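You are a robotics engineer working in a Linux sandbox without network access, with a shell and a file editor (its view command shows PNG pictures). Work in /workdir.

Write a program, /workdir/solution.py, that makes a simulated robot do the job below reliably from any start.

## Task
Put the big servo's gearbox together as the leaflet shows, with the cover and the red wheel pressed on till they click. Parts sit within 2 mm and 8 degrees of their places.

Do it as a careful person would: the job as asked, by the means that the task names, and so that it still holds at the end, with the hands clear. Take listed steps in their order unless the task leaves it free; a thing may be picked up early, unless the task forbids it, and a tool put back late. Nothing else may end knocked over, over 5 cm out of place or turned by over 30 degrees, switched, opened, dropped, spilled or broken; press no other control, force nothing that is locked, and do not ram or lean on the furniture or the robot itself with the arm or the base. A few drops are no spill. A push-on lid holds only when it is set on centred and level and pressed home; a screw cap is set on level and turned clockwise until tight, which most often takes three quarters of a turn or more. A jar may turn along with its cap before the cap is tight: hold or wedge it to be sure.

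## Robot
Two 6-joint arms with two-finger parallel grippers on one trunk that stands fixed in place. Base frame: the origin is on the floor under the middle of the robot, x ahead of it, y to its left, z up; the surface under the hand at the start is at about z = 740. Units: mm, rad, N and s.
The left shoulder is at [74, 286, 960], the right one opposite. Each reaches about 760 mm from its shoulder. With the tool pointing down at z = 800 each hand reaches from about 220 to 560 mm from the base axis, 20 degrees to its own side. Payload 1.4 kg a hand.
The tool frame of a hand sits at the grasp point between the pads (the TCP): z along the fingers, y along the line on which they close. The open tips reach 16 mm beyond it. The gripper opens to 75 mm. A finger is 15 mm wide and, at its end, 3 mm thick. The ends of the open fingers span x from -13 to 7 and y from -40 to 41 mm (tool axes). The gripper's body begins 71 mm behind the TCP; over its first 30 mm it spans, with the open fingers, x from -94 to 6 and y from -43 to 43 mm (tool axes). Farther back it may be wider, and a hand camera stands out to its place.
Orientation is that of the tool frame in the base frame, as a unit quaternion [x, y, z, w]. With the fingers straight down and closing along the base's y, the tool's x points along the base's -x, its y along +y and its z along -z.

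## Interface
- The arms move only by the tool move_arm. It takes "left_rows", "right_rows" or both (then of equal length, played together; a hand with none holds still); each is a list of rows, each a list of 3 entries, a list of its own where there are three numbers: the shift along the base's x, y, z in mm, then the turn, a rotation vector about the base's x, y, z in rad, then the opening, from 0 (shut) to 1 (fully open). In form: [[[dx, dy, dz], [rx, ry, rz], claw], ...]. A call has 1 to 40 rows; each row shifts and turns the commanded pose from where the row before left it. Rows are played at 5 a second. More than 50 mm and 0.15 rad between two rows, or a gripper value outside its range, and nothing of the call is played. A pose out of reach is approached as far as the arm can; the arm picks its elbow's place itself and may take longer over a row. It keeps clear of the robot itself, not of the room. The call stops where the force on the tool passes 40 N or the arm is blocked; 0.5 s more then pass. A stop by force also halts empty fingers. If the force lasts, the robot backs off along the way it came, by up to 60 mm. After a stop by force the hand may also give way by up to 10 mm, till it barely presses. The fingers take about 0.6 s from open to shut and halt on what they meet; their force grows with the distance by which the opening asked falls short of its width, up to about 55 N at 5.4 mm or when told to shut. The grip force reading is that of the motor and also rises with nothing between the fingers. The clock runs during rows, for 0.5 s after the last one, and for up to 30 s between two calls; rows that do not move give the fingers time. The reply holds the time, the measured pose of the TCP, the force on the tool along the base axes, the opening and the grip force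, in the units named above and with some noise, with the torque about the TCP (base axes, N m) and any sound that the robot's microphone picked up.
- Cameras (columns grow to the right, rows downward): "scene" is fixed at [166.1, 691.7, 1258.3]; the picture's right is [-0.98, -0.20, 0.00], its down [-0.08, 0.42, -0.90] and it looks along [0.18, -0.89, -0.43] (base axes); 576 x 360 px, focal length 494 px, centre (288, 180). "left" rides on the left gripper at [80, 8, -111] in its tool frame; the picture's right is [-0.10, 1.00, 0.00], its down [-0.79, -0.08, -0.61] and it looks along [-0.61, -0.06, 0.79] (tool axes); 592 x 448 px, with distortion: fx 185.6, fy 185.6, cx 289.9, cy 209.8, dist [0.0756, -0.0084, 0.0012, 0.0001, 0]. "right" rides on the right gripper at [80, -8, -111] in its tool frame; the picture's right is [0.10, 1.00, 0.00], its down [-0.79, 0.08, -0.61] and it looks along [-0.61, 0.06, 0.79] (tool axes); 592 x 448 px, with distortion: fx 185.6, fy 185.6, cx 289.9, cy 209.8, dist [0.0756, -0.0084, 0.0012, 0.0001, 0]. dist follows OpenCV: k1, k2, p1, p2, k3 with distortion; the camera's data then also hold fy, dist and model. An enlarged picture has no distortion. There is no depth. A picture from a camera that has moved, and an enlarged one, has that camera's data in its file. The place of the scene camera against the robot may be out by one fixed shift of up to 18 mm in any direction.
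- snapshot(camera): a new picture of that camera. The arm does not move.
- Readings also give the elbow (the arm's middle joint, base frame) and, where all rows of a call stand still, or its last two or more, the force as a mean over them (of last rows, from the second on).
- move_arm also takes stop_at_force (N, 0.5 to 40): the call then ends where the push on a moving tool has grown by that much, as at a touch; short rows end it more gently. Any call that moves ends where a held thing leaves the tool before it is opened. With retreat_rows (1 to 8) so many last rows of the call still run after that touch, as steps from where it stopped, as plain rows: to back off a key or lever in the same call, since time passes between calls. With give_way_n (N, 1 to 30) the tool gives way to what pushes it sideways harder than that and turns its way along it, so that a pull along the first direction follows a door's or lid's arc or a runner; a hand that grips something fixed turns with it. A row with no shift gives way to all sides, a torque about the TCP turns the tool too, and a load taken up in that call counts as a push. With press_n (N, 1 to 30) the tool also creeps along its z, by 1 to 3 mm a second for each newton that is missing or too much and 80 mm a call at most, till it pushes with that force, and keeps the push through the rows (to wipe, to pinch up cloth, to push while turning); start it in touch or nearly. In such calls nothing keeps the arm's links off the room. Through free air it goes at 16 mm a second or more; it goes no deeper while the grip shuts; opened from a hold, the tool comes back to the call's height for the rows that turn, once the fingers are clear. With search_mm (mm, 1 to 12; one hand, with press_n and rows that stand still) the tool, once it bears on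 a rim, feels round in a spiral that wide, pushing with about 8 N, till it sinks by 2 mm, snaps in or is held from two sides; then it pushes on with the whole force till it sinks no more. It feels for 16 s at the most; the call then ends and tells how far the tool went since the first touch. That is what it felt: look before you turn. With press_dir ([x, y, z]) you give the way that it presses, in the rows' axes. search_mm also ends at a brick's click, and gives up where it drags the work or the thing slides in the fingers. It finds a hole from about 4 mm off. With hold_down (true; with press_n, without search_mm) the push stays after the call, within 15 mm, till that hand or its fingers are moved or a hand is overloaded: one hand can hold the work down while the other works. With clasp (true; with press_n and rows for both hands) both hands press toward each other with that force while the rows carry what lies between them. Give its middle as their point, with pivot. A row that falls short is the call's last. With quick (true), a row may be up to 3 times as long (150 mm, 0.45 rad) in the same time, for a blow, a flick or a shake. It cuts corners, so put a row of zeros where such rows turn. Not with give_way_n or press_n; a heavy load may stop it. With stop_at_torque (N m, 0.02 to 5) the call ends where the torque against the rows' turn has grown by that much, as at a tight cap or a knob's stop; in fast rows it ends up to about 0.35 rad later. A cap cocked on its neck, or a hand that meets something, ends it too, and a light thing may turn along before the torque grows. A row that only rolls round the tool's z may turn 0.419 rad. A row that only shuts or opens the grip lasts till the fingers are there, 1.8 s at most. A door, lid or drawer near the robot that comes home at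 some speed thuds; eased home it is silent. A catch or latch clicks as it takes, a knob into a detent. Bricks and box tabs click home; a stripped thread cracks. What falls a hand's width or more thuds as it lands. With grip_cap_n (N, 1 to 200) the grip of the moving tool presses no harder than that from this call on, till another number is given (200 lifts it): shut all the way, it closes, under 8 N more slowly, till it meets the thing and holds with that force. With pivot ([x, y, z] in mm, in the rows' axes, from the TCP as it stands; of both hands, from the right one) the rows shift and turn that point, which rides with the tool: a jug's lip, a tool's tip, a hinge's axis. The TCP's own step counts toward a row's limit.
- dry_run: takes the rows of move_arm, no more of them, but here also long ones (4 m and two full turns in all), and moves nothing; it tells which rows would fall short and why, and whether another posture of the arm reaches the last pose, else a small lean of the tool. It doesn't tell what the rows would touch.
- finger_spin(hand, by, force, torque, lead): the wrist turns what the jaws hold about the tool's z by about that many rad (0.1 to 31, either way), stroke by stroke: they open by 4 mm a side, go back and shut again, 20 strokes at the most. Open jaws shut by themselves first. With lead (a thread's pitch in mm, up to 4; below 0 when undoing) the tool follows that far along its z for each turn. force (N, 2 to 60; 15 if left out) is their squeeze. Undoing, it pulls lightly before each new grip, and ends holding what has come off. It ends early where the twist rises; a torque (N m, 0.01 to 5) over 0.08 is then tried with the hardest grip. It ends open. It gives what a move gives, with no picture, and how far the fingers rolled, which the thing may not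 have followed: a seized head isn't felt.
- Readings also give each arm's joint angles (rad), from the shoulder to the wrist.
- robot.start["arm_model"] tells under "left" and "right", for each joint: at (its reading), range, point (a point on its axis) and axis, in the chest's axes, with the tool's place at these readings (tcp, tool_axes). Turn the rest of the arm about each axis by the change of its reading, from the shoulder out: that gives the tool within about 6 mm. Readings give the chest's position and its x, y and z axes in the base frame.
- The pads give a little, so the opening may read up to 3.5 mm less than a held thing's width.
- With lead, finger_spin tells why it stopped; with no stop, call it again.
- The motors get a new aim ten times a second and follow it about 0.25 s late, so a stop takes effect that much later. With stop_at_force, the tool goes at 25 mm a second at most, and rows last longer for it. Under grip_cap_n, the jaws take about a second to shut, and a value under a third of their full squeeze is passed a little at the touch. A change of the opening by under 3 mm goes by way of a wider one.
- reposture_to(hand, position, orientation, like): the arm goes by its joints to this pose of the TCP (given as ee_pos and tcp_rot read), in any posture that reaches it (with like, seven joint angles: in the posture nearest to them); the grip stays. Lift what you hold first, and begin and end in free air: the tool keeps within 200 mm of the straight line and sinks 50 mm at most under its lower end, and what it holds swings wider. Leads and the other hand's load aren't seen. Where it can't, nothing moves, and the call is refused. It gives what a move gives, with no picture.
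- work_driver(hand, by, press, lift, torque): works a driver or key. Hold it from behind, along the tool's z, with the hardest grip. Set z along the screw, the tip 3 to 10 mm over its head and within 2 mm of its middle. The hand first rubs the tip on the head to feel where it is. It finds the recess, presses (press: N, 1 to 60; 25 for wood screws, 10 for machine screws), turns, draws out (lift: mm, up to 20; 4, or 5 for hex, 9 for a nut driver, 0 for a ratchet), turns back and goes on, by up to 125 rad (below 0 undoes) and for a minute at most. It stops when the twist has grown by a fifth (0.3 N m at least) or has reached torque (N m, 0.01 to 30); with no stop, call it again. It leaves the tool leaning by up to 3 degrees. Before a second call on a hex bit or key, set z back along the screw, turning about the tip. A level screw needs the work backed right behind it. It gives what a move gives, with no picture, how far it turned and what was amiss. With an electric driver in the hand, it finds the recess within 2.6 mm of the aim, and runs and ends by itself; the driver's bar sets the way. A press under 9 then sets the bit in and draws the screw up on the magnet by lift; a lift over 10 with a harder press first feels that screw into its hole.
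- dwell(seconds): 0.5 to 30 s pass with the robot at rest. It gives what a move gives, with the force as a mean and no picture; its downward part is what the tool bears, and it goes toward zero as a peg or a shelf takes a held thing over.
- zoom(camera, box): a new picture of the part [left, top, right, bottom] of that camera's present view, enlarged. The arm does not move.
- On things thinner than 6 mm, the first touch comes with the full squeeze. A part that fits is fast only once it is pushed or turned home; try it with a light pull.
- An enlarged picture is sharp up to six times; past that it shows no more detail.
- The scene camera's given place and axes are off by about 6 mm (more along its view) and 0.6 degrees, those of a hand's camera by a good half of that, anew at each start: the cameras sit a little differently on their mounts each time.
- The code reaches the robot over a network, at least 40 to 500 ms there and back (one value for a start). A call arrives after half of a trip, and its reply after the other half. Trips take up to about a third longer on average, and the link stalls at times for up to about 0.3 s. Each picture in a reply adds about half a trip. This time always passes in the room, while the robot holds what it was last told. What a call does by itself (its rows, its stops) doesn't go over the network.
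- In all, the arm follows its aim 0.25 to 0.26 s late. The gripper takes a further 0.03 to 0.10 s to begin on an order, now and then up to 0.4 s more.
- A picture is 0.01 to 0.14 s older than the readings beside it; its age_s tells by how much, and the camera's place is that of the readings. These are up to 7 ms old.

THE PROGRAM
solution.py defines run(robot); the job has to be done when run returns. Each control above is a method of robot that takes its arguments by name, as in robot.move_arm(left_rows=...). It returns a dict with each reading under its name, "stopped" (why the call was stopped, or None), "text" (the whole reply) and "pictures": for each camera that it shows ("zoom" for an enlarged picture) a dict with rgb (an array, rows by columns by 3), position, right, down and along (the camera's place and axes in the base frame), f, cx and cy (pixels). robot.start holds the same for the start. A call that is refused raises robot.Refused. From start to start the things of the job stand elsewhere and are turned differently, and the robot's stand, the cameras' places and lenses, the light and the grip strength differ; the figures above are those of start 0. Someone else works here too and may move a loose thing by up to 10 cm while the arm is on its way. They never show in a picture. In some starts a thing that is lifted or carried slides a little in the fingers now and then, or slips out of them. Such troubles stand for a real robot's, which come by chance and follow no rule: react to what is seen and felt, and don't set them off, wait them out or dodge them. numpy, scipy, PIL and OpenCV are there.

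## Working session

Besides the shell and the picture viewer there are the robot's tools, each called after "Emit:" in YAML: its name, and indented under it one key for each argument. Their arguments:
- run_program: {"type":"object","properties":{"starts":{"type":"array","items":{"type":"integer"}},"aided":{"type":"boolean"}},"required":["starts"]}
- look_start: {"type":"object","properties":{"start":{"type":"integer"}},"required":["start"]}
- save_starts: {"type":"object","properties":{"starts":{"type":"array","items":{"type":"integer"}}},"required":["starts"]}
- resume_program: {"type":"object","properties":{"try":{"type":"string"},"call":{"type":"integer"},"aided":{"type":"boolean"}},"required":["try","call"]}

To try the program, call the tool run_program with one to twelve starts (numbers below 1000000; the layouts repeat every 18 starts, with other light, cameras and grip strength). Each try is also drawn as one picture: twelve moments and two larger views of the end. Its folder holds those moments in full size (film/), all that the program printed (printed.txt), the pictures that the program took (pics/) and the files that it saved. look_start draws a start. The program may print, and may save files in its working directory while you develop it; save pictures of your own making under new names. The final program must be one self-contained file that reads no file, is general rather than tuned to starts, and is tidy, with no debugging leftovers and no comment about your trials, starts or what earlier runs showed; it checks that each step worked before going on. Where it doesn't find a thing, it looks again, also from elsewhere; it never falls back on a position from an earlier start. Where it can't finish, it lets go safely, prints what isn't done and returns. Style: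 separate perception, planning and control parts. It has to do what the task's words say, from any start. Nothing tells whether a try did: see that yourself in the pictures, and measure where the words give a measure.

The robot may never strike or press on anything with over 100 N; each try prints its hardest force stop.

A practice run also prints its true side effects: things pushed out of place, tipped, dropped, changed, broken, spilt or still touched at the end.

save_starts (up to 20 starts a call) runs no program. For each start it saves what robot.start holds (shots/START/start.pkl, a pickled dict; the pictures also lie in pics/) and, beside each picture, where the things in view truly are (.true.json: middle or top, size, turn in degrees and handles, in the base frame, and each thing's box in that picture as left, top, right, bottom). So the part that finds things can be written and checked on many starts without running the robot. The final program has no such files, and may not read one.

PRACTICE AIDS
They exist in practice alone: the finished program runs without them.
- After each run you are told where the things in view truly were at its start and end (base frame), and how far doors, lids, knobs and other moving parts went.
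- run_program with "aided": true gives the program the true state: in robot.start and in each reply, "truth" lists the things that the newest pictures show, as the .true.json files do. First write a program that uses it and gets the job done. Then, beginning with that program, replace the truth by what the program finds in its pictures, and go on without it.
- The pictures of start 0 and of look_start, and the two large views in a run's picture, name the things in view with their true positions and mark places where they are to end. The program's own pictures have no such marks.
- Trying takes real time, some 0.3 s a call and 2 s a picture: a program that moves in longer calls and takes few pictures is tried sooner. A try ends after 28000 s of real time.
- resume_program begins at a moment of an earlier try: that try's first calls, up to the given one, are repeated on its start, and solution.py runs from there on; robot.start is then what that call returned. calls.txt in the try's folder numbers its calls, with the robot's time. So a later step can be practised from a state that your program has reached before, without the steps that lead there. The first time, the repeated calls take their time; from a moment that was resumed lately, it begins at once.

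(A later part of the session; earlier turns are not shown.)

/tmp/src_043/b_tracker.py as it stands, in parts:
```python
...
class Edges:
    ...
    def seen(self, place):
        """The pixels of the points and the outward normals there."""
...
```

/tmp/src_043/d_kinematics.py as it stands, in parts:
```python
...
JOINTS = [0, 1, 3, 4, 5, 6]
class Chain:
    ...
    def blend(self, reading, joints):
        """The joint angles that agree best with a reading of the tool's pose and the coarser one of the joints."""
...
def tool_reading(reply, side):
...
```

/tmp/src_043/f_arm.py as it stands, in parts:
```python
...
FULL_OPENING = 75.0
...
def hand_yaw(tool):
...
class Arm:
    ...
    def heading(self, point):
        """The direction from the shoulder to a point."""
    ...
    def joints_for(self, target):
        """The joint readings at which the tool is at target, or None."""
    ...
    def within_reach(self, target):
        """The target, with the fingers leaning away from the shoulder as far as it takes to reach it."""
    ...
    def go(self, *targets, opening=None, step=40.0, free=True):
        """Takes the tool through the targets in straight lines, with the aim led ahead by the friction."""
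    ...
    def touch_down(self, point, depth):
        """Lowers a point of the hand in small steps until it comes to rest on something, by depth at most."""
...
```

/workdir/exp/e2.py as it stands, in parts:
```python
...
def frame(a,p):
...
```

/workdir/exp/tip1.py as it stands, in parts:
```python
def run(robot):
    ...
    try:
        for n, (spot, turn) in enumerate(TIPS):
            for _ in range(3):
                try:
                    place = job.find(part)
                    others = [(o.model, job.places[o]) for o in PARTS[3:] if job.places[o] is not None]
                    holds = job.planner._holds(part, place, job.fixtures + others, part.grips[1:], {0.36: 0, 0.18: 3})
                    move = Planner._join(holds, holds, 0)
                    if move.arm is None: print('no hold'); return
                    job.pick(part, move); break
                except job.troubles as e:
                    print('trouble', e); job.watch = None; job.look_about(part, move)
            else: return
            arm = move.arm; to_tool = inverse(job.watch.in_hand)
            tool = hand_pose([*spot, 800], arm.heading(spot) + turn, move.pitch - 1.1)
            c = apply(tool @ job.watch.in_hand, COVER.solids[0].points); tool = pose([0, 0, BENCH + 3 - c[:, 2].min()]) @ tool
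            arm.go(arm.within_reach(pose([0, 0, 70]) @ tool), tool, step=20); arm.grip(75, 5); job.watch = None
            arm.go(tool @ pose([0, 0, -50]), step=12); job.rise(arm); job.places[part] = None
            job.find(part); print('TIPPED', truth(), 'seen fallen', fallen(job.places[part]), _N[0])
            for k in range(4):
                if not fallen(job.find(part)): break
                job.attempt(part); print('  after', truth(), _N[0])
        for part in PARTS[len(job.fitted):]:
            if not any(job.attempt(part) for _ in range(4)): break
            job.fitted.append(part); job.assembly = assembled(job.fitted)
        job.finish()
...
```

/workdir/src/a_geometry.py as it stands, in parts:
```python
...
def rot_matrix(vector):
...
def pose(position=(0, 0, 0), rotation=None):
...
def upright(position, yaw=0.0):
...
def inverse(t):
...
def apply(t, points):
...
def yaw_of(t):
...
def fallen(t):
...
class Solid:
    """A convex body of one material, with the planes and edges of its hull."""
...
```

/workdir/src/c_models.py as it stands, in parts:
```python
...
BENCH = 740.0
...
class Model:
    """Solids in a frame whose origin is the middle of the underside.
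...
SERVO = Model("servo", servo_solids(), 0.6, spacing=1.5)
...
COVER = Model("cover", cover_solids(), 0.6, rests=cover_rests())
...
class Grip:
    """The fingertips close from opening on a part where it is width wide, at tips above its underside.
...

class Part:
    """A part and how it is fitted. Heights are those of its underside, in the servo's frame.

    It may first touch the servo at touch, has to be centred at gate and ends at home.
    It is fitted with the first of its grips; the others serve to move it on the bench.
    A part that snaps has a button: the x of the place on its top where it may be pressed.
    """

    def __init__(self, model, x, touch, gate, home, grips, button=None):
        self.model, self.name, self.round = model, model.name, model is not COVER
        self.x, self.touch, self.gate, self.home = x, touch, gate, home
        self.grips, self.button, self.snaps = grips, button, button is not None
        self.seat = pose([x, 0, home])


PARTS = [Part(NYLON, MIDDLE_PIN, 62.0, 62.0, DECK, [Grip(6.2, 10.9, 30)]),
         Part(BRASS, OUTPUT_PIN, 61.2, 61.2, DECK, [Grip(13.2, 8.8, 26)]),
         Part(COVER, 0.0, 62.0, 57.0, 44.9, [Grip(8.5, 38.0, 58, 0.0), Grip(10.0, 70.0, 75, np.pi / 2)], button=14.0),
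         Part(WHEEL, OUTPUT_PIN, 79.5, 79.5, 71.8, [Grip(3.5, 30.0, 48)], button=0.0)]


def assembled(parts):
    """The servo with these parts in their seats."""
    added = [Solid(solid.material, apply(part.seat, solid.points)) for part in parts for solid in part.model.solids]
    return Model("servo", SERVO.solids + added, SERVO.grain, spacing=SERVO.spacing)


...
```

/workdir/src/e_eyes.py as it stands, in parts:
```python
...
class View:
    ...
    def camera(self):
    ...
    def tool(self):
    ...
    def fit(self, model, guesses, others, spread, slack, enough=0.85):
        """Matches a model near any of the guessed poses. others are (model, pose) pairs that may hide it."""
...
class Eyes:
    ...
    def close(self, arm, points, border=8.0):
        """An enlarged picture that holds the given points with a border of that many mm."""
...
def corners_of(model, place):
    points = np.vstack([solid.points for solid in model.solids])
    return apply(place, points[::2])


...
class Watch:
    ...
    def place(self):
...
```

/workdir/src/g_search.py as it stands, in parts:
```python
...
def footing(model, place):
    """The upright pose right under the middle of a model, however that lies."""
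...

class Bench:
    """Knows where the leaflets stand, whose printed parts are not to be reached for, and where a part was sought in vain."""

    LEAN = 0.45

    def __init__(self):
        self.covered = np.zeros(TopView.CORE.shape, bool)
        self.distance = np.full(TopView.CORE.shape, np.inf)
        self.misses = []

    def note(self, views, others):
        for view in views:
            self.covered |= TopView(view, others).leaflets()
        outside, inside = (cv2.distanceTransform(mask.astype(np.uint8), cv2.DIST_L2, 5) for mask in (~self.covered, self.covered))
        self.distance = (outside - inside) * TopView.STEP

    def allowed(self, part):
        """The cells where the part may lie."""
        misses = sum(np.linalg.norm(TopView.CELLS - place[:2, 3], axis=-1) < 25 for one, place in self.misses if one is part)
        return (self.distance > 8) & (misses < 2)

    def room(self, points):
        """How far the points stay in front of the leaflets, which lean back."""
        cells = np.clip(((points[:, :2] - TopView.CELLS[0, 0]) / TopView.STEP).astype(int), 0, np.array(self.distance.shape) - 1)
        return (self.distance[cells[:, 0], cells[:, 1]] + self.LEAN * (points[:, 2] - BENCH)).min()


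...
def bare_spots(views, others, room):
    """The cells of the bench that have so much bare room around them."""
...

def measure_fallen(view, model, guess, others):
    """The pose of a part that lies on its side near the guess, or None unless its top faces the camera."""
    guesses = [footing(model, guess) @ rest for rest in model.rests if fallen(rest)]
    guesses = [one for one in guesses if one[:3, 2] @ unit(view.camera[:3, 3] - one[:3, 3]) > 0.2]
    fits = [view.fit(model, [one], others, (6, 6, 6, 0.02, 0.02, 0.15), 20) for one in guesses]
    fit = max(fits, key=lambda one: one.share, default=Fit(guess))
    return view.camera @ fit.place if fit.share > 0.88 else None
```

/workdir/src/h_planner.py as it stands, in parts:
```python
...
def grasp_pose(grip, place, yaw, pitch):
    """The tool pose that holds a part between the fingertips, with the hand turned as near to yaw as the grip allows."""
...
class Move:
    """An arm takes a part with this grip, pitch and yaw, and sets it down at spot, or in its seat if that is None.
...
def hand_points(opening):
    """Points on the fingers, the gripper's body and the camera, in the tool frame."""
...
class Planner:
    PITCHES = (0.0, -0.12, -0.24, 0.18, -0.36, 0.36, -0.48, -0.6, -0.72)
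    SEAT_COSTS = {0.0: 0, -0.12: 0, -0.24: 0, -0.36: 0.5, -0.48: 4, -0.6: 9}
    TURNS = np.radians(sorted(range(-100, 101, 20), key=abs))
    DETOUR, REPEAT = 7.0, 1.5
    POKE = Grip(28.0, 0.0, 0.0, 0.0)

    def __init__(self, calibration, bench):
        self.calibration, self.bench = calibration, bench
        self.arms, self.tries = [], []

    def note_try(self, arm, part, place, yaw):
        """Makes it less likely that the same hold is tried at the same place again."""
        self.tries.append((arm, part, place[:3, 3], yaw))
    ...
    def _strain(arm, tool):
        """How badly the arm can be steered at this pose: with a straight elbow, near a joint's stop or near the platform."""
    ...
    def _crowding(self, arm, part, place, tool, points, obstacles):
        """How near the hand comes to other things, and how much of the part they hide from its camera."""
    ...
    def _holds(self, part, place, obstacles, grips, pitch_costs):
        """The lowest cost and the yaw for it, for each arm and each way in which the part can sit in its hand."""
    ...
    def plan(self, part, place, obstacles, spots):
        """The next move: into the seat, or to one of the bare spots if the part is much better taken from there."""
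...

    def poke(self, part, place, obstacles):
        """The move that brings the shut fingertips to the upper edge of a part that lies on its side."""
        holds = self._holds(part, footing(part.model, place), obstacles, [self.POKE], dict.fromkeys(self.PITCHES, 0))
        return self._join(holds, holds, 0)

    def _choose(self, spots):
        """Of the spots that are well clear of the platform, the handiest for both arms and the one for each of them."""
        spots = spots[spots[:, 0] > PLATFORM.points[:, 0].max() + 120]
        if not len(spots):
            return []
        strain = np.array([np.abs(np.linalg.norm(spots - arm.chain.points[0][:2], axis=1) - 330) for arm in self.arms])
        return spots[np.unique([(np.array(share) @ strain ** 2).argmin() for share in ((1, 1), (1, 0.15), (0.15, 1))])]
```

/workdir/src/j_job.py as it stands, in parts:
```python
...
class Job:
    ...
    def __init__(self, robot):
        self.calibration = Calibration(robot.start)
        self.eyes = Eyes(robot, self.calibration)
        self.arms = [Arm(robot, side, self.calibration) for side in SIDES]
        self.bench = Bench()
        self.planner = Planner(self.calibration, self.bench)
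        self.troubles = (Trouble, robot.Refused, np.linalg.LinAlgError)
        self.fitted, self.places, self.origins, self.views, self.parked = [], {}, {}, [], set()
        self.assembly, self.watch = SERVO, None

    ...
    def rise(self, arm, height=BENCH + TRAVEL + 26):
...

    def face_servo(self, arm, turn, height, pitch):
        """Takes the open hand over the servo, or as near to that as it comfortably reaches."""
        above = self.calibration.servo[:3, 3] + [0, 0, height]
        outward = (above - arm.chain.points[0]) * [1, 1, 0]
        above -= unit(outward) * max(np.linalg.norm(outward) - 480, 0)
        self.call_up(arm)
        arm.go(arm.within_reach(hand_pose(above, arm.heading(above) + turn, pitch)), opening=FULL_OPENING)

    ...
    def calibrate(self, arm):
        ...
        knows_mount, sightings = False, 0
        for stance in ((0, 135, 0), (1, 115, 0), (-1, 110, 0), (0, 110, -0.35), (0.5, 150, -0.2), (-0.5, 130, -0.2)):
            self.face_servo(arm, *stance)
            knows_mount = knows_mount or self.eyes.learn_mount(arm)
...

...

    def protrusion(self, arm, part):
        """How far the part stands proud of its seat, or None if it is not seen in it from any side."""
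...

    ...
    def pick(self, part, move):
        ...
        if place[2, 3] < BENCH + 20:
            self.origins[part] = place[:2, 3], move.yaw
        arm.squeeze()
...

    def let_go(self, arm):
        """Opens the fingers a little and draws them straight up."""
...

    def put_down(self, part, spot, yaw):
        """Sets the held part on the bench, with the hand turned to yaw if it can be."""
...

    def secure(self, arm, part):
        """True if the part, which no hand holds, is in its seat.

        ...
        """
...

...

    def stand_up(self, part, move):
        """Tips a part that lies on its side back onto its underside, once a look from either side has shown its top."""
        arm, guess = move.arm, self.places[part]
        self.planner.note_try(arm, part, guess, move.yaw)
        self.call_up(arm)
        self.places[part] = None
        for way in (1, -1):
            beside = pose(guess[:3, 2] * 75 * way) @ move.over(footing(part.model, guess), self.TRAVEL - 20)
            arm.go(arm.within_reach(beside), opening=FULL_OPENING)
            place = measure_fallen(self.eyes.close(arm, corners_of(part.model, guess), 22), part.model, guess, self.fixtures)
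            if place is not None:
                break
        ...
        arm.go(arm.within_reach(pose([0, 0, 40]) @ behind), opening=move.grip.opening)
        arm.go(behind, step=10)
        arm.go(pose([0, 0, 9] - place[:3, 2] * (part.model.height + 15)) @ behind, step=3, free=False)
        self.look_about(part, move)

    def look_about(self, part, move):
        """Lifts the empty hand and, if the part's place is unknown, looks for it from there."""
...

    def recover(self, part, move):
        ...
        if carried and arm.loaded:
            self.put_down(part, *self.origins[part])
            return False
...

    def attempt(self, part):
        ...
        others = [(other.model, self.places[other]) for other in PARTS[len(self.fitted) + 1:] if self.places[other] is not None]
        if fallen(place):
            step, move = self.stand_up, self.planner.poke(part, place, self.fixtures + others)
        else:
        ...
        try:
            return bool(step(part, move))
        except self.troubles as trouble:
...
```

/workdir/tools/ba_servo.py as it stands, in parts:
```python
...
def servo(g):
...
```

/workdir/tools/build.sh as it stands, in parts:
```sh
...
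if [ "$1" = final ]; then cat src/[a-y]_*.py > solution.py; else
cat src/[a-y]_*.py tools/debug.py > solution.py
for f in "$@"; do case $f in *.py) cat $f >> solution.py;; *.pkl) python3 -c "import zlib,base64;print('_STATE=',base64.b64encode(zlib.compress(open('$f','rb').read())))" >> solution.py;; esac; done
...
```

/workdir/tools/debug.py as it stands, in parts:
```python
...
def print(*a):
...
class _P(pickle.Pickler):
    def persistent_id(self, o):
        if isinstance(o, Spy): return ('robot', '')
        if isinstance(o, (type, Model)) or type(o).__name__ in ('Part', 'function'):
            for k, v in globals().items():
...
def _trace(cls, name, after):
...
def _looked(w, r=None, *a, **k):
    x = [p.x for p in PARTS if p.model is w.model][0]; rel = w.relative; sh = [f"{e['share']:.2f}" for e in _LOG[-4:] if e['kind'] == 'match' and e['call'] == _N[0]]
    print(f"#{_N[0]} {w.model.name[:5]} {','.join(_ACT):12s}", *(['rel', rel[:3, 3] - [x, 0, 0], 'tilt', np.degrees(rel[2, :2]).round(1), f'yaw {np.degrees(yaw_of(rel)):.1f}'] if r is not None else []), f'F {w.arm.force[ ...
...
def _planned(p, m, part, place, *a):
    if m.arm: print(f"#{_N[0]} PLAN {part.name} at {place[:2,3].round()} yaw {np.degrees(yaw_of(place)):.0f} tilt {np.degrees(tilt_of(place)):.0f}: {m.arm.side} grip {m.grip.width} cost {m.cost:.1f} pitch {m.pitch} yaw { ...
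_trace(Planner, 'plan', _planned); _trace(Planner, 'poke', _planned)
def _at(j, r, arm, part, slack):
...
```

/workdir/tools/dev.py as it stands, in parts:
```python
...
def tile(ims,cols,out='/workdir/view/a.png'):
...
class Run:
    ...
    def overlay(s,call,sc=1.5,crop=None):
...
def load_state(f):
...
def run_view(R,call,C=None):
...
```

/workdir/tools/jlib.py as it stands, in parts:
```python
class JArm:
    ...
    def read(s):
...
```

```bash
cd /workdir; cut -c1-200 runs/049_start119/trace.txt; python3 tools/moves.py 049_start119 183 226; python3 - <<'E'
exec(open('/workdir/tools/dev.py').read())
R=Run('049_start119'); print([c for c in R.files])
tile([R.overlay(c,0.8) for c in R.files if c>=182][:12],4)
E
```

```text
#139  at [ 399.6 -280.2  736. ] in tool [-25.8  -0.5  95.9] 0.99 1.00
#142  at [ 400.  -281.4  735.9] in tool [-19.6  -1.2  57.7] 0.97 0.97
#145  at [ 399.8 -281.7  735.9] in tool [-14.3  -1.2  44.8] 0.97
#152  at [ 400.4 -281.2  736.6] in tool [-10.2   0.7  44.4] 0.98
#155  at [ 399.6 -281.1  736.8] in tool [-12.6   1.1  23.1] 0.94
#159  at [ 400.4 -281.4  737.1] in tool [-9.1  0.8 24.1] 0.93
#163 cover grip,go      F -1 held [  9.05   0.23 -23.98] [20.1 -0.7] w 69.7 0.95 0.98
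   #171 stopped short: e arm can: row 4 (row 4: the arm would meet the robot's body; short by 4.0 mm and 0.0 rad)
TIPPED {'centre': [325.0, -198.0, 759.0], 'yaw': 111.0, 'tilt': 90} seen fallen True 183
#183 PLAN cover at [ 320. -204.] yaw 111 tilt 90: right grip 0.0 cost 3.6 pitch 0.0 yaw 291->291 
  after {'centre': [325.0, -198.0, 759.0], 'yaw': 111.0, 'tilt': 90} 201
#207 PLAN cover at [ 321. -205.] yaw 111 tilt 90: right grip 0.0 cost 3.6 pitch 0.0 yaw 111->111 
  after {'centre': [326.0, -197.0, 759.0], 'yaw': 112.0, 'tilt': 90} 226
#226 PLAN cover at [ 342. -196.] yaw -68 tilt 90: left grip 0.0 cost 4.4 pitch -0.48 yaw -68->-68 
  after {'centre': [326.0, -197.0, 759.0], 'yaw': 112.0, 'tilt': 90} 242
#248 PLAN cover at [ 343. -196.] yaw -69 tilt 90: right grip 0.0 cost 5.1 pitch 0.0 yaw -69->-69 
  after {'centre': [326.0, -197.0, 759.0], 'yaw': 112.0, 'tilt': 90} 263
no hold
184 move l [256.2, 396.4, 981.0] [-0.469 -0.005  1.833  1.349  1.548 -0.023] F [-1.6, -1.3, -1.0] 75.0 [-37.7 229.  -28.1] 13
185 dwel l [256.2, 396.4, 981.2] [-0.469 -0.005  1.833  1.349  1.546 -0.026] F [-2.3, -2.1, -0.9] 75.0 
186 move r [394.0, -165.9, 876.2] [0.253 0.433 1.717 1.012 1.555 1.415] F [-3.0, -1.0, 0.0] 75.0 [ 111.5    3.5 -136.7] 14
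187 dwel r [394.3, -165.8, 876.3] [0.253 0.433 1.717 1.012 1.555 1.419] F [-2.5, -0.8, 0.2] 75.0 
189 move r [256.1, -221.2, 881.1] [ 0.168 -0.133  2.354  0.916  1.557  1.326] F [1.7, 0.7, 0.8] 75.0 [-146.1  -58.9    6.3] 8
190 dwel r [256.0, -221.2, 880.9] [ 0.168 -0.133  2.354  0.915  1.557  1.326] F [1.2, 0.9, 0.8] 75.0 
192 move r [301.7, -204.7, 831.2] [0.199 0.176 2.267 0.721 1.557 1.372] F [-2.1, -0.6, 0.6] 0.0 [ 54.4  21.2 -48.7] 6
193 dwel r [301.9, -204.6, 831.3] [0.199 0.176 2.267 0.719 1.557 1.372] F [-2.0, -1.2, 0.3] 0.0 
194 move r [301.1, -204.9, 791.6] [0.199 0.293 2.323 0.555 1.557 1.37 ] F [0.1, 0.0, 0.7] 0.0 [-13.8  -4.3 -46.1] 8
195 dwel r [301.2, -205.0, 791.4] [0.199 0.293 2.325 0.553 1.557 1.37 ] F [-0.2, -0.4, 1.2] 0.0 
196 move r [338.6, -190.7, 802.6] [0.222 0.375 2.142 0.646 1.557 1.393] F [-2.4, -1.1, 1.0] 0.0 [42.4 17.1 15. ] 18
197 dwel r [338.7, -190.6, 802.6] [0.222 0.375 2.142 0.646 1.557 1.393] F [-1.3, -0.7, 0.7] 0.0 
198 move r [339.6, -190.9, 803.1] [0.22  0.374 2.142 0.644 1.557 1.391] F [-0.6, -0.2, -0.5] 0.0 [ 2.3 -1.5  4.2] 3
199 move r [341.2, -191.0, 871.8] [0.218 0.227 2.018 0.906 1.557 1.391] F [0.5, -0.3, -2.1] 0.0 [ 4.3  0.4 77.3] 7
200 dwel r [341.5, -190.8, 872.7] [0.218 0.227 2.014 0.909 1.557 1.389] F [0.5, 0.3, -1.6] 0.0 
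202 move r [288.6, -168.5, 1014.7] [ 0.513 -0.073  1.742  1.257  1.674  0.461] F [-0.1, 0.0, -1.1] 74.9 [-57.7  19.5 141.4] 14
203 dwel r [288.6, -168.6, 1014.9] [ 0.513 -0.073  1.74   1.258  1.674  0.457] F [-0.2, -0.2, -1.6] 74.9 
204 move l [287.1, 170.3, 1009.0] [ 0.499 -0.052  1.744  1.269  1.662  0.478] F [-1.2, 1.1, -1.3] 75.0 [  37.7 -229.    28.1] 13
205 dwel l [287.3, 170.2, 1009.2] [ 0.499 -0.052  1.744  1.269  1.662  0.48 ] F [-1.5, 1.5, -0.9] 75.0 
208 move l [255.6, 396.5, 982.3] [-0.469 -0.012  1.834  1.349  1.55  -0.023] F [-0.9, -1.4, -0.5] 75.0 [-37.7 229.  -28.1] 13
209 dwel l [255.7, 396.5, 982.4] [-0.471 -0.012  1.833  1.349  1.548 -0.023] F [-1.6, -1.7, -1.2] 75.0 
210 move r [395.6, -169.9, 873.0] [ 0.487  0.429  1.731  1.007  1.559 -1.494] F [-1.3, -0.1, -0.3] 74.9 [ 112.     1.4 -155.5] 20
211 dwel r [396.1, -169.9, 873.0] [ 0.485  0.429  1.731  1.005  1.557 -1.499] F [-1.3, -0.3, 0.6] 74.9 
212 dwel r [396.0, -169.7, 872.9] [ 0.485  0.429  1.731  1.005  1.557 -1.499] F [-2.0, -0.7, -0.4] 74.9 
214 move r [260.3, -225.0, 879.3] [ 0.553 -0.134  2.36   0.913  1.559 -1.419] F [1.8, 0.6, 0.0] 74.9 [-141.4  -56.    10.4] 8
215 dwel r [260.2, -225.0, 879.3] [ 0.555 -0.134  2.36   0.913  1.559 -1.419] F [2.0, 0.0, 0.5] 74.9 
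217 move r [306.2, -204.6, 830.9] [ 0.529  0.176  2.264  0.719  1.559 -1.447] F [-1.9, -0.6, -0.4] 0.0 [ 54.8  22.8 -47.8] 6
218 dwel r [306.8, -204.1, 831.0] [ 0.529  0.178  2.26   0.719  1.559 -1.447] F [-1.3, 0.9, 0.6] 0.0 
219 move r [304.4, -204.7, 790.7] [ 0.531  0.288  2.327  0.55   1.559 -1.445] F [0.4, 0.3, 0.8] 0.0 [-12.9  -5.8 -45.9] 8
220 dwel r [304.5, -204.7, 790.6] [ 0.531  0.288  2.328  0.548  1.559 -1.445] F [1.0, 0.4, 1.1] 0.0 
221 move r [341.1, -189.1, 802.5] [ 0.513  0.374  2.138  0.651  1.559 -1.466] F [-1.9, 0.2, 0.4] 0.0 [42.4 16.3 14.8] 18
222 dwel r [341.2, -189.1, 802.6] [ 0.513  0.374  2.136  0.653  1.559 -1.466] F [-1.4, -1.8, 0.7] 0.0 
223 move r [341.5, -187.9, 803.1] [ 0.517  0.374  2.136  0.651  1.559 -1.464] F [-0.6, -0.6, -0.6] 0.0 [0.4 3.5 5. ] 3
224 move r [343.7, -186.7, 870.5] [ 0.517  0.23   2.012  0.908  1.559 -1.466] F [-0.1, 0.1, -1.4] 0.0 [ 3.3  3.  75.6] 7
225 dwel r [343.5, -186.8, 870.7] [ 0.517  0.23   2.012  0.909  1.559 -1.466] F [0.2, 0.8, -1.8] 0.0 
[139, 142, 145, 152, 155, 159, 163, 182, 183, 188, 191, 201, 206, 207, 213, 216, 226, 232, 242, 247, 248, 253, 263, 268, 269]
```

View /workdir/view/a.png

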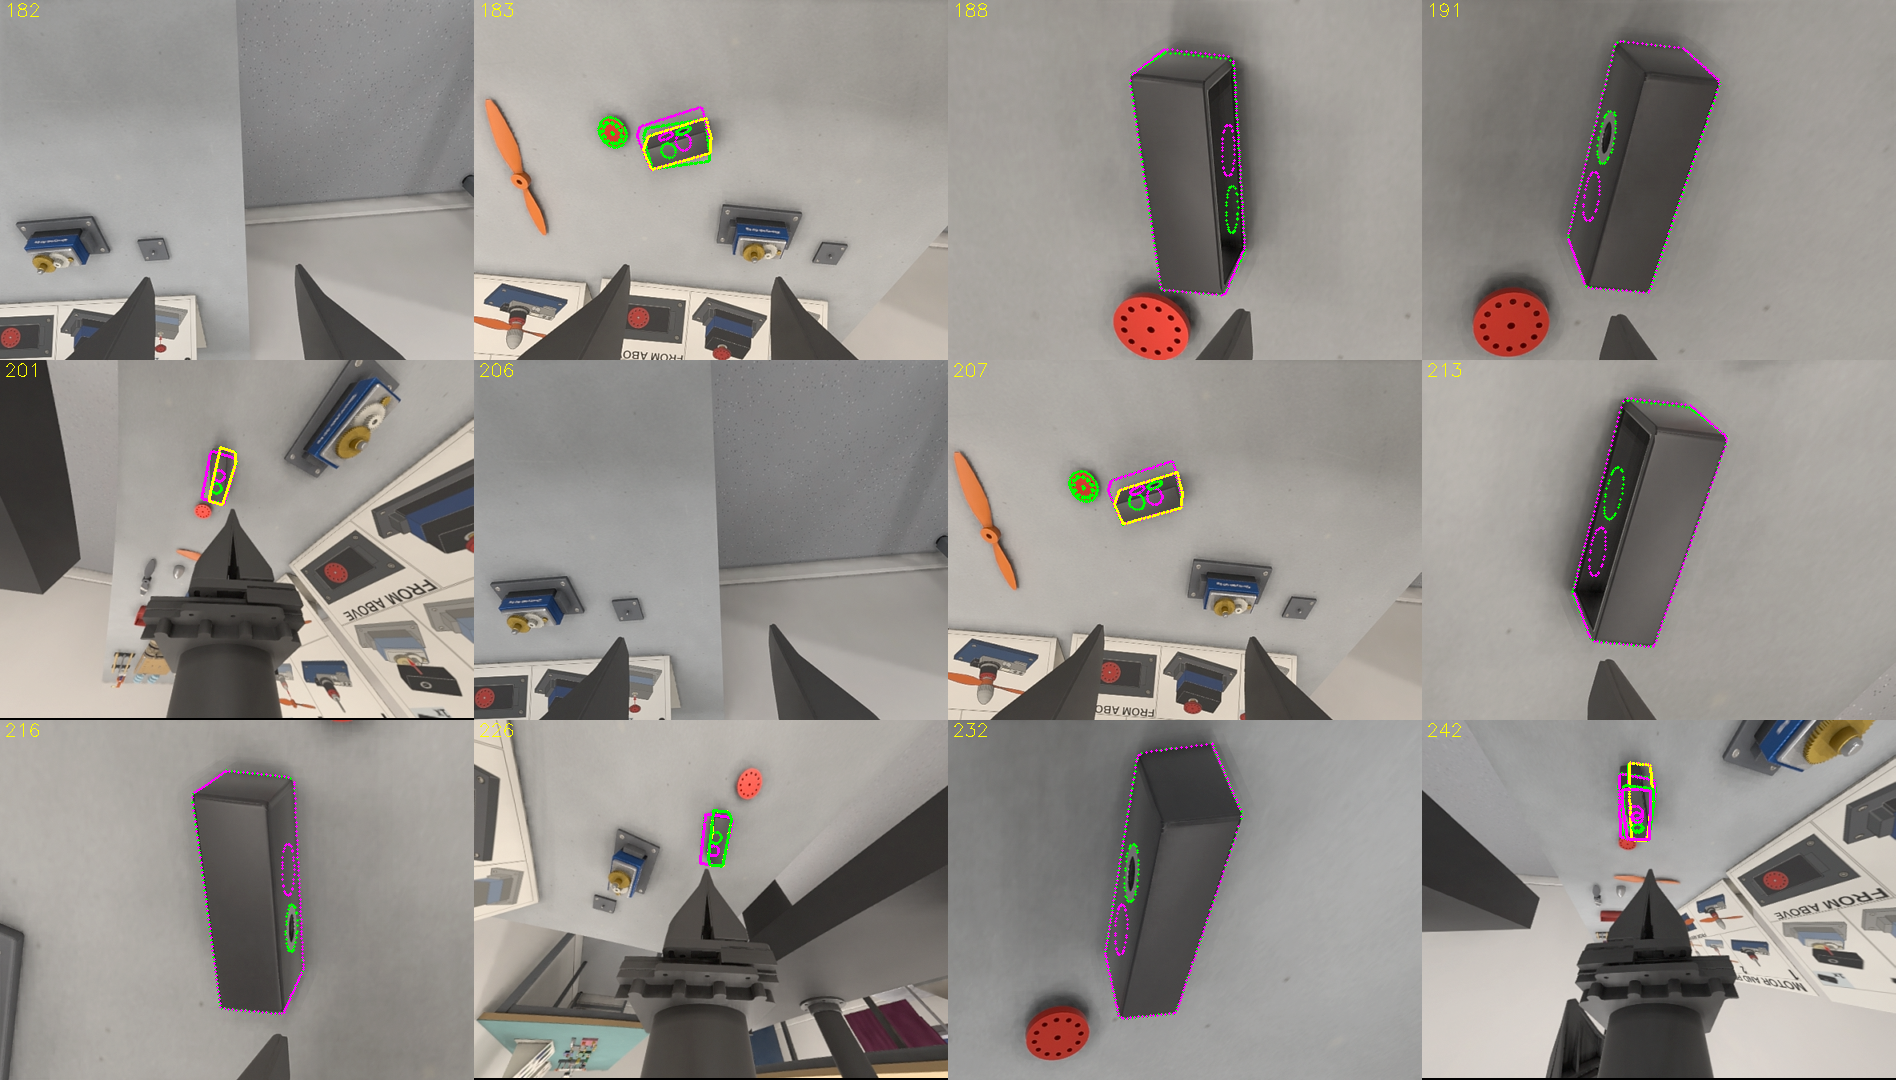

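```bash
cd /workdir; python3 - <<'E'
exec(open('/workdir/tools/dev.py').read())
R=Run('049_start119'); 
v=run_view(R,191); C=R.job.calibration
for c,calls in ((191,(193,195,197)),(216,(218,220,222)),(232,(234,236,238,239))):
    v=run_view(R,c); fit=max([e for e in R.M if e['call']==c],key=lambda e:e['share']); P=v.camera@fit['place']; F=footing(COVER,P)
    print(c,[round(e['share'],2) for e in R.M if e['call']==c],P[:3,3],F[:3,3],P[:3,2])
    for k in calls:
        rp=[e for e in R.L if e['call']==k and 'reply' in e][0]['reply']; s=v.side
        q=C.chains[s].blend(tool_reading(rp,s),np.array(rp[s+'_joint angles'])[JOINTS]); T=C.tool(s,q)
        print('  ',k,apply(inverse(F)@T,[-2,0,16]),apply(T,[-2,0,16]))
E
```

```text
191 [np.float64(0.96), np.float64(0.78)] [ 339.79 -198.68  755.58] [ 329.16 -202.74  747.75] [-0.93 -0.36 -0.  ]
   193 [  0.13 -22.77  65.51] [ 307.94 -210.99  813.25]
   195 [  0.19 -23.96  25.71] [ 306.84 -211.47  773.45]
   197 [ 0.59 16.58 36.88] [ 344.86 -197.37  784.62]
216 [np.float64(0.96), np.float64(0.79)] [ 339.87 -195.31  756.3 ] [ 329.23 -199.34  748.14] [-0.94 -0.35 -0.01]
   218 [ -0.18 -20.67  66.06] [ 309.84 -206.5   814.2 ]
   220 [ -0.4  -23.42  25.85] [ 307.2  -207.27  773.99]
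   222 [-1.42 16.65 37.75] [ 344.3  -192.11  785.88]
232 [np.float64(0.91), np.float64(0.77)] [ 342.55 -200.73  760.34] [ 331.94 -204.84  752.54] [-0.93 -0.36  0.  ]
   234 [  0.37 -20.36  71.99] [ 313.09 -212.54  824.53]
   236 [  3.28 -21.7   35.27] [ 312.89 -215.73  787.81]
   238 [ 3.22 16.33 42.53] [ 348.33 -201.94  795.07]
   239 [ 3.85 16.12 43.9 ] [ 348.37 -202.6   796.44]
```

```bash
cd /workdir; python3 - <<'E'
def sub(f,a,b):
    s=open(f).read(); assert s.count(a)==1,(f,a,s.count(a)); open(f,'w').write(s.replace(a,b))
sub('src/e_eyes.py','''    points = np.vstack([solid.points for solid in model.solids])
    return apply(place, points[::2])
''','''    return apply(place, np.vstack([solid.points for solid in model.solids]))
''')
sub('src/j_job.py','''        arm.go(behind, step=10)
''','''        arm.go(behind, step=10)
''')
sub('src/j_job.py','''        arm.go(pose([0, 0, 9] - place[:3, 2] * (part.model.height + 15)) @ behind, step=3, free=False)
''','''        arm.go(pose([0, 0, 7] - place[:3, 2] * (part.model.height + 15)) @ behind, step=3, free=False)
''')
E
tools/build.sh exp/tip1.py runs/044_start119/state_134.pkl
```

```text
2000 solution.py
```

Emit:
resume_program:
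  try: "044_start119"
  call: 134
  aided: true

```text
start 119: the program ran to its end; ended at 505 s after 138 calls; force stops 0; side effects: none; picture: runs/050_start119/film.png
truly, at the start (base frame, mm): nylon gear middle [301.0, 34.0, 746.0], turned 161.0 degrees; output gear middle [365.0, -131.0, 753.0], turned 135.0 degrees; gear cover middle [399.0, -275.0, 751.0], turned 89.0 degrees; servo wheel middle [324.0, -272.0, 745.0], turned 118.0 degrees; new propeller middle [395.0, -400.0, 746.0], turned 0.0 degrees; spinner nut middle [330.0, -465.0, 755.0], turned -90.0 degrees; cracked propeller middle [265.0, -540.0, 746.0], turned -90.0 degrees; leaflet middle [673.0, -121.0, 873.0], turned -92.0 degrees
truly, at the end (base frame, mm): nylon gear middle [435.0, -71.0, 798.0], turned 137.0 degrees; output gear middle [435.0, -90.0, 806.0], turned 131.0 degrees; gear cover middle [423.0, -157.0, 756.0], turned 139.0 degrees; servo wheel middle [324.0, -272.0, 745.0], turned 118.0 degrees; leaflet middle [673.0, -121.0, 873.0], turned -92.0 degrees; new propeller middle [395.0, -400.0, 746.0], turned 0.0 degrees; spinner nut middle [330.0, -465.0, 755.0], turned -90.0 degrees; cracked propeller middle [265.0, -540.0, 746.0], turned -90.0 degrees
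   #173 stopped short:  arm can: row 5 (row 5: the arm would meet the robot's body; short by 10.0 mm and 0.0 rad)
TIPPED {'centre': [327.0, -198.0, 759.0], 'yaw': 111.0, 'tilt': 90} seen fallen True 186
  after {'centre': [357.0, -186.0, 759.0], 'yaw': 110.0, 'tilt': 90} 203
  after {'centre': [386.0, -176.0, 759.0], 'yaw': 110.0, 'tilt': 90} 229
  after {'centre': [405.0, -169.0, 759.0], 'yaw': 113.0, 'tilt': 90} 250
  after {'centre': [423.0, -157.0, 756.0], 'yaw': 139.0, 'tilt': 9} 272
no hold
```

```bash
cd /workdir; python3 - <<'E'
def sub(f,a,b):
    s=open(f).read(); assert s.count(a)==1,(f,a,s.count(a)); open(f,'w').write(s.replace(a,b))
sub('src/h_planner.py','POKE = Grip(28.0,','POKE = Grip(15.0,')
sub('src/h_planner.py','brings the shut fingertips to the upper edge of a part','brings the shut fingertips down beside a part')
sub('src/j_job.py','''        arm.go(pose([0, 0, 7] - place[:3, 2] * (part.model.height + 15)) @ behind, step=3, free=False)
''','''        arm.go(pose([0, 0, 27] - place[:3, 2] * (part.model.height + 17)) @ behind, step=3, free=False)
''')
E
tools/build.sh exp/tip1.py runs/044_start119/state_134.pkl
```

```text
2000 solution.py
```

Emit:
resume_program:
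  try: "044_start119"
  call: 134
  aided: true

```text
start 119: the program ran to its end; ended at 475 s after 128 calls; force stops 0; side effects: none; picture: runs/051_start119/film.png
truly, at the start (base frame, mm): nylon gear middle [301.0, 34.0, 746.0], turned 161.0 degrees; output gear middle [365.0, -131.0, 753.0], turned 135.0 degrees; gear cover middle [399.0, -275.0, 751.0], turned 89.0 degrees; servo wheel middle [324.0, -272.0, 745.0], turned 118.0 degrees; new propeller middle [395.0, -400.0, 746.0], turned 0.0 degrees; spinner nut middle [330.0, -465.0, 755.0], turned -90.0 degrees; cracked propeller middle [265.0, -540.0, 746.0], turned -90.0 degrees; leaflet middle [673.0, -121.0, 873.0], turned -92.0 degrees
truly, at the end (base frame, mm): nylon gear middle [435.0, -71.0, 798.0], turned 137.0 degrees; output gear middle [435.0, -90.0, 806.0], turned 131.0 degrees; gear cover middle [418.0, -160.0, 756.0], turned 135.0 degrees; servo wheel middle [324.0, -272.0, 745.0], turned 118.0 degrees; leaflet middle [673.0, -121.0, 873.0], turned -92.0 degrees; new propeller middle [395.0, -400.0, 746.0], turned 0.0 degrees; spinner nut middle [330.0, -465.0, 755.0], turned -90.0 degrees; cracked propeller middle [265.0, -540.0, 746.0], turned -90.0 degrees
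   #171 stopped short:  arm can: row 5 (row 5: the arm would meet the robot's body; short by 10.0 mm and 0.0 rad)
TIPPED {'centre': [327.0, -198.0, 759.0], 'yaw': 111.0, 'tilt': 90} seen fallen True 183
  after {'centre': [354.0, -187.0, 759.0], 'yaw': 111.0, 'tilt': 90} 202
  after {'centre': [382.0, -178.0, 759.0], 'yaw': 110.0, 'tilt': 90} 223
  after {'centre': [404.0, -170.0, 759.0], 'yaw': 112.0, 'tilt': 90} 240
  after {'centre': [418.0, -160.0, 756.0], 'yaw': 135.0, 'tilt': 9} 262
no hold
```

```bash
cd /workdir; python3 - <<'E'
def sub(f,a,b):
    s=open(f).read(); assert s.count(a)==1,(f,a,s.count(a)); open(f,'w').write(s.replace(a,b))
def cut(f,a,b,new=''):
    s=open(f).read(); i=s.index(a); j=s.index(b,i); open(f,'w').write(s[:i]+new+s[j:])
# models
cut('src/c_models.py','class Part:','PARTS = [','''class Piece:
    """A thing that can be picked up with any of its grips."""

    def __init__(self, model, grips):
        self.model, self.name, self.grips, self.round = model, model.name, grips, grips[0].turn is None


class Part(Piece):
    """A part and how it is fitted. Heights are those of its underside, in the servo's frame.

    It may first touch the servo at touch, has to be centred at gate and ends at home.
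    It is fitted with the first of its grips; the others serve to move it on the bench.
    A part that snaps has a button: the x of the place on its top where it may be pressed.
    """

    def __init__(self, model, x, touch, gate, home, grips, button=None):
        super().__init__(model, grips)
        self.x, self.touch, self.gate, self.home = x, touch, gate, home
        self.button, self.snaps = button, button is not None
        self.seat = pose([x, 0, home])


''')
sub('src/c_models.py','''def assembled(parts):''','''SIDEWAYS = Piece(Model("cover on its side", [Solid("cover", apply(COVER.rests[2], COVER.solids[0].points))], 0.6),
                 [Grip(24.0, 70.0, 75, np.pi / 2)])


def sideways(place):
    """The pose of SIDEWAYS, which is open toward its y, for a cover that has fallen to this pose."""
    return upright(footing(COVER, place)[:3, 3], np.arctan2(place[1, 2], place[0, 2]) + np.pi / 2)


def assembled(parts):''')
s=open('src/c_models.py').read(); s=s.replace("button=0.0)]\n\n\nSIDEWAYS","button=0.0)]\nSIDEWAYS")
i=s.index('def sideways('); j=s.index('def assembled('); fn=s[i:j]; open('src/c_models.py','w').write(s[:i]+s[j:])
sub('src/g_search.py','class Bench:',fn+'class Bench:')
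sub('src/g_search.py','''def measure_fallen(view, model, guess, others):
    """The pose of a part that lies on its side near the guess, or None unless its top faces the camera."""
    guesses = [footing(model, guess) @ rest for rest in model.rests if fallen(rest)]''','''def measure_fallen(view, guess, others):
    """The pose of the cover that lies on its side near the guess, or None unless its ring is seen."""
    guesses = [footing(COVER, guess) @ rest for rest in COVER.rests if fallen(rest)]''')
sub('src/g_search.py','fits = [view.fit(model, [one], others, (6','fits = [view.fit(COVER, [one], others, (6')
# planner
sub('src/h_planner.py','''    POKE = Grip(15.0, 0.0, 0.0, 0.0)
''','''    PAST_BALANCE = pose([0, -18.8, 0], rot_matrix([-0.95, 0, 0])) @ pose([0, -11.1, 0])
''')
cut('src/h_planner.py','    def poke(','    def _choose(','''    def plan_tipping(self, place, obstacles, spots):
        """The move that takes the cover from its side and holds it over a bare spot, tipped past its balance."""
        holds = self._holds(SIDEWAYS, place, obstacles, SIDEWAYS.grips, dict.fromkeys(self.PITCHES, 0))
        best, points = Move(np.inf), hand_points(FULL_OPENING)
        for spot, turn in itertools.product(self._choose(spots), np.arange(12) * np.pi / 6):
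            there = upright([*spot, BENCH], turn) @ self.PAST_BALANCE
            for (arm, grip, pitch, _), (cost, yaw) in holds.items():
                tool = there @ inverse(place) @ grasp_pose(grip, place, yaw, pitch)
                cost += max(BENCH + 18 - apply(tool, points)[:, 2].min(), 0) ** 2 / 4
                if cost < best.cost:
                    cost += self._strain(arm, tool)
                if cost < best.cost:
                    cost += self._crowding(arm, SIDEWAYS, there, tool, points, obstacles)
                best = min(best, Move(cost, arm, grip, pitch, yaw, spot=there), key=lambda move: move.cost)
        return best

''')
# job
J='src/j_job.py'
sub(J,"self.fitted, self.places, self.origins, self.views, self.parked = [], {}, {}, [], set()\n        self.assembly, self.watch = SERVO, None","self.fitted, self.places, self.views, self.parked = [], {}, [], set()\n        self.assembly, self.watch, self.origin = SERVO, None, None")
sub(J,"self.origins[part] = place","self.origin = place")
sub(J,"*self.origins[part])","*self.origin)")
sub(J,'''    def face_servo(self, arm, turn, height, pitch):
        """Takes the open hand over the servo, or as near to that as it comfortably reaches."""
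        above = self.calibration.servo[:3, 3] + [0, 0, height]''','''    def hover(self, arm, place, turn, height, pitch):
        """Takes the open hand over a place, or as near to that as it comfortably reaches."""
        above = place[:3, 3] + [0, 0, height]''')
s=open(J).read().replace("self.face_servo(arm, *stance)","self.hover(arm, self.calibration.servo, *stance)"); open(J,'w').write(s)
sub(J,'''    def protrusion(self''','''    def look_at_fallen(self, part):
        """Looks at a part that seems to lie on its side from either side. Returns its pose once its top is seen, or None."""
        guess = self.places[part]
        nearer_first = sorted(self.planner.arms, key=lambda one: -one.sign * guess[1, 3])
        for arm, way in itertools.product(nearer_first, (1, -1)):
            beside = upright(footing(part.model, guess)[:3, 3] + 90 * way * guess[:3, 2], arm.heading(guess[:3, 3]))
            self.hover(arm, beside @ pose([45, 0, 0]), 0, 135, -0.2)
            self.places[part] = measure_fallen(self.eyes.close(arm, corners_of(part.model, guess), 22), guess, self.fixtures)
            if self.places[part] is not None:
                return self.places[part]
        self.bench.misses.append((part, guess))
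        return None

    def protrusion(self''')
cut(J,'    def stand_up(','    def look_about(','''    def stand_up(self, part, move):
        """Takes the cover from its side by its ends, tips it past its balance and lets it settle on its underside."""
        arm = move.arm
        self.places[SIDEWAYS], self.places[part] = sideways(self.places[part]), None
        self.planner.note_try(arm, SIDEWAYS, self.places[SIDEWAYS], move.yaw)
        self.pick(SIDEWAYS, move)
        self.set_down(move.spot @ inverse(self.watch.in_hand))
        self.look_about(part, move)
        return False

''')
cut(J,'    def put_down(','    def secure(','''    def set_down(self, tool):
        """Carries what is held to where this tool pose has it on the bench. Returns its pose, or None if it has slipped out."""
        arm, place = self.watch.arm, None
        self.rise(arm, tool[2, 3] + self.TRAVEL)
        arm.go(arm.within_reach(pose([0, 0, self.TRAVEL]) @ tool), arm.within_reach(pose([0, 0, 12]) @ tool), step=30)
        if arm.loaded:
            arm.touch_down(self.watch.place[:3, 3], 24)
            place = upright([*self.watch.place[:2, 3], BENCH], yaw_of(self.watch.place))
        self.let_go(arm)
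        return place

    def put_down(self, part, spot, yaw):
        """Sets the held part level on the bench, with the hand turned to yaw if it can be."""
        arm, to_tool = self.watch.arm, inverse(self.watch.in_hand)
        tools = [upright([*spot, BENCH], turn - hand_yaw(to_tool)) @ to_tool for turn in (yaw, arm.heading(spot))]
        self.places[part] = self.set_down(min(tools, key=lambda one: arm.joints_for(one) is None))

''')
cut(J,'''        if fallen(place):
            step, move''','''        if move.arm is None:''','''        obstacles, spots = self.fixtures + others, lambda: self.bare_spots(part)
        if not fallen(place):
            step, move = self.carry_out, self.planner.plan(part, place, obstacles, spots)
        elif self.look_at_fallen(part) is not None:
            step, move = self.stand_up, self.planner.plan_tipping(sideways(self.places[part]), obstacles, spots())
        else:
            return False
''')
sub(J,'return bool(step(part, move))','return step(part, move)')
sub('tools/debug.py',"_trace(Planner, 'poke', _planned)","_trace(Planner, 'plan_tipping', lambda p, m, place, *a: _planned(p, m, SIDEWAYS, place))")
sub('tools/debug.py',"x = [p.x for p in PARTS if p.model is w.model][0]","x = ([p.x for p in PARTS if p.model is w.model] + [0])[0]")
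sub('tools/debug.py',"in ('Part', 'function')","in ('Part', 'Piece', 'function')")
E
sed -i 's/arm.go(tool @ pose(\[0, 0, -50\]), step=12); job.rise(arm)/arm.go(pose([0, 0, 50]) @ tool, step=12); job.rise(arm)/' exp/tip1.py
tools/build.sh exp/tip1.py runs/044_start119/state_134.pkl; sed -n '/^PARTS/,/^def assembled/p' src/c_models.py
python3 - <<'E'
exec(open('/workdir/tools/dev.py').read())
import time
R=Run('051_start119'); J=load_state('runs/044_start119/state_134.pkl')
for r in COVER.rests[2:]:
    P=upright([300,0,740],0.3)@r; S=sideways(P); a=corners_of(SIDEWAYS.model,S); b=apply(P,COVER.solids[0].points); print(np.linalg.norm(a[:,None]-b,axis=2).min(1).max())
print(apply(Planner.PAST_BALANCE,SIDEWAYS.model.solids[0].points).min(0))
spots=np.array([[x,y] for x in range(280,360,10) for y in range(-220,120,10)],float)
for xy in ((256,-70),(330,-200),(330,60),(420,100),(520,-60)):
  for yaw in np.arange(8)*np.pi/4:
    t=time.time(); m=J.planner.plan_tipping(upright([*xy,740],yaw),J.fixtures,spots)
    print(xy,round(np.degrees(yaw)),f'{m.cost:.1f}',m.arm and (m.arm.side,m.pitch,round(np.degrees(m.yaw)),m.spot[:2,3].round()),f'{time.time()-t:.1f}s')
E
```

```text
2034 solution.py
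PARTS = [Part(NYLON, MIDDLE_PIN, 62.0, 62.0, DECK, [Grip(6.2, 10.9, 30)]),
         Part(BRASS, OUTPUT_PIN, 61.2, 61.2, DECK, [Grip(13.2, 8.8, 26)]),
         Part(COVER, 0.0, 62.0, 57.0, 44.9, [Grip(8.5, 38.0, 58, 0.0), Grip(10.0, 70.0, 75, np.pi / 2)], button=14.0),
         Part(WHEEL, OUTPUT_PIN, 79.5, 79.5, 71.8, [Grip(3.5, 30.0, 48)], button=0.0)]
SIDEWAYS = Piece(Model("cover on its side", [Solid("cover", apply(COVER.rests[2], COVER.solids[0].points))], 0.6),
                 [Grip(24.0, 70.0, 75, np.pi / 2)])


def assembled(parts):
0.2750000000000204
0.27500000000001873
0.27500000000002384
0.2750000000000153
[-34.93 -31.08   0.  ]
(256, -70) 0 3.4 ('right', -0.24, 90, array([267., -18.])) 0.5s
(256, -70) 45 3.8 ('left', 0.18, 315, array([280., -65.])) 0.4s
(256, -70) 90 3.4 ('right', 0.18, 360, array([280., -15.])) 0.4s
(256, -70) 135 3.2 ('right', 0.18, 405, array([280., -15.])) 0.5s
(256, -70) 180 3.4 ('right', 0.18, 450, array([280., -15.])) 1.3s
(256, -70) 225 inf None 5.3s
(256, -70) 270 inf None 3.4s
(256, -70) 315 inf None 6.1s
(330, -200) 0 3.7 ('right', -0.24, 90, array([267., -18.])) 0.7s
(330, -200) 45 3.5 ('right', 0.18, 315, array([280., -15.])) 1.4s
(330, -200) 90 3.2 ('right', 0.18, 360, array([280., -15.])) 0.9s
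(330, -200) 135 3.2 ('right', 0.18, 405, array([280., -15.])) 1.1s
(330, -200) 180 3.5 ('right', 0.18, 450, array([280., -15.])) 1.5s
(330, -200) 225 3.6 ('right', -0.24, -45, array([267., -18.])) 1.0s
(330, -200) 270 3.4 ('right', -0.24, 0, array([267., -18.])) 0.7s
(330, -200) 315 3.4 ('right', -0.24, 45, array([267., -18.])) 0.8s
(330, 60) 0 3.4 ('left', 0.18, 270, array([280., -65.])) 0.5s
(330, 60) 45 3.2 ('left', 0.18, 315, array([280., -65.])) 0.6s
(330, 60) 90 3.3 ('left', 0.18, 360, array([280., -65.])) 0.4s
(330, 60) 135 3.8 ('left', 0.18, 405, array([280., -65.])) 0.9s
(330, 60) 180 3.5 ('left', -0.24, 270, array([258., -53.])) 1.8s
(330, 60) 225 3.3 ('left', -0.24, -45, array([258., -53.])) 1.0s
(330, 60) 270 3.5 ('left', -0.24, 0, array([258., -53.])) 0.7s
(330, 60) 315 3.3 ('right', -0.24, 45, array([267., -18.])) 0.8s
(420, 100) 0 3.5 ('left', 0.18, 270, array([280., -65.])) 0.6s
(420, 100) 45 3.4 ('left', 0.18, 315, array([280., -65.])) 0.8s
(420, 100) 90 3.3 ('left', 0.18, 360, array([280., -65.])) 0.7s
(420, 100) 135 3.6 ('left', 0.18, 405, array([280., -65.])) 0.7s
(420, 100) 180 3.6 ('left', -0.24, 270, array([258., -53.])) 1.1s
(420, 100) 225 3.3 ('left', -0.24, -45, array([258., -53.])) 1.4s
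(420, 100) 270 3.4 ('left', -0.24, 0, array([258., -53.])) 1.0s
(420, 100) 315 3.7 ('left', -0.24, 45, array([258., -53.])) 0.9s
(520, -60) 0 5.2 ('right', -0.36, 90, array([267., -18.])) 1.0s
(520, -60) 45 14.5 ('right', -0.24, 135, array([267., -18.])) 1.8s
(520, -60) 90 inf None 4.6s
(520, -60) 135 inf None 3.2s
(520, -60) 180 7.1 ('left', -0.72, 270, array([255., -40.])) 1.6s
(520, -60) 225 5.5 ('right', -0.24, -45, array([267., -18.])) 1.0s
(520, -60) 270 3.8 ('right', -0.36, 0, array([267., -18.])) 0.9s
(520, -60) 315 3.8 ('right', -0.36, 45, array([267., -18.])) 1.1s
```

Emit:
resume_program:
  try: "044_start119"
  call: 134
  aided: true

```text
start 119: the program ran to its end; ended at 1054 s after 465 calls; force stops 0; side effects: none; picture: runs/052_start119/film.png
truly, at the start (base frame, mm): nylon gear middle [301.0, 34.0, 746.0], turned 161.0 degrees; output gear middle [365.0, -131.0, 753.0], turned 135.0 degrees; gear cover middle [399.0, -275.0, 751.0], turned 89.0 degrees; servo wheel middle [324.0, -272.0, 745.0], turned 118.0 degrees; new propeller middle [395.0, -400.0, 746.0], turned 0.0 degrees; spinner nut middle [330.0, -465.0, 755.0], turned -90.0 degrees; cracked propeller middle [265.0, -540.0, 746.0], turned -90.0 degrees; leaflet middle [673.0, -121.0, 873.0], turned -92.0 degrees
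truly, at the end (base frame, mm): output gear middle [435.0, -90.0, 806.0], turned 129.0 degrees; gear cover middle [435.0, -80.0, 797.0], turned -90.0 degrees; servo wheel middle [435.0, -90.0, 818.0], turned 147.0 degrees; spinner nut middle [330.0, -465.0, 755.0], turned -90.0 degrees; new propeller middle [395.0, -400.0, 746.0], turned 0.0 degrees; cracked propeller middle [265.0, -540.0, 746.0], turned -90.0 degrees; scrap tray middle [385.0, -745.0, 752.0], turned -90.0 degrees
TIPPED {'centre': [327.0, -198.0, 759.0], 'yaw': 111.0, 'tilt': 90} seen fallen True 181
  after {'centre': [270.0, -34.0, 751.0], 'yaw': 33.0, 'tilt': 0} 234
TIPPED {'centre': [333.0, -146.0, 759.0], 'yaw': 147.0, 'tilt': 90} seen fallen True 272
  after {'centre': [272.0, -34.0, 751.0], 'yaw': 30.0, 'tilt': 0} 326
TIPPED {'centre': [372.0, -223.0, 759.0], 'yaw': 83.0, 'tilt': 90} seen fallen True 364
  after {'centre': [272.0, -32.0, 751.0], 'yaw': 30.0, 'tilt': 0} 424
   #592 stopped: stopped in row 4 (right hand): the arm was blocked (hand on something outside); the commanded pose is now the measured one
```

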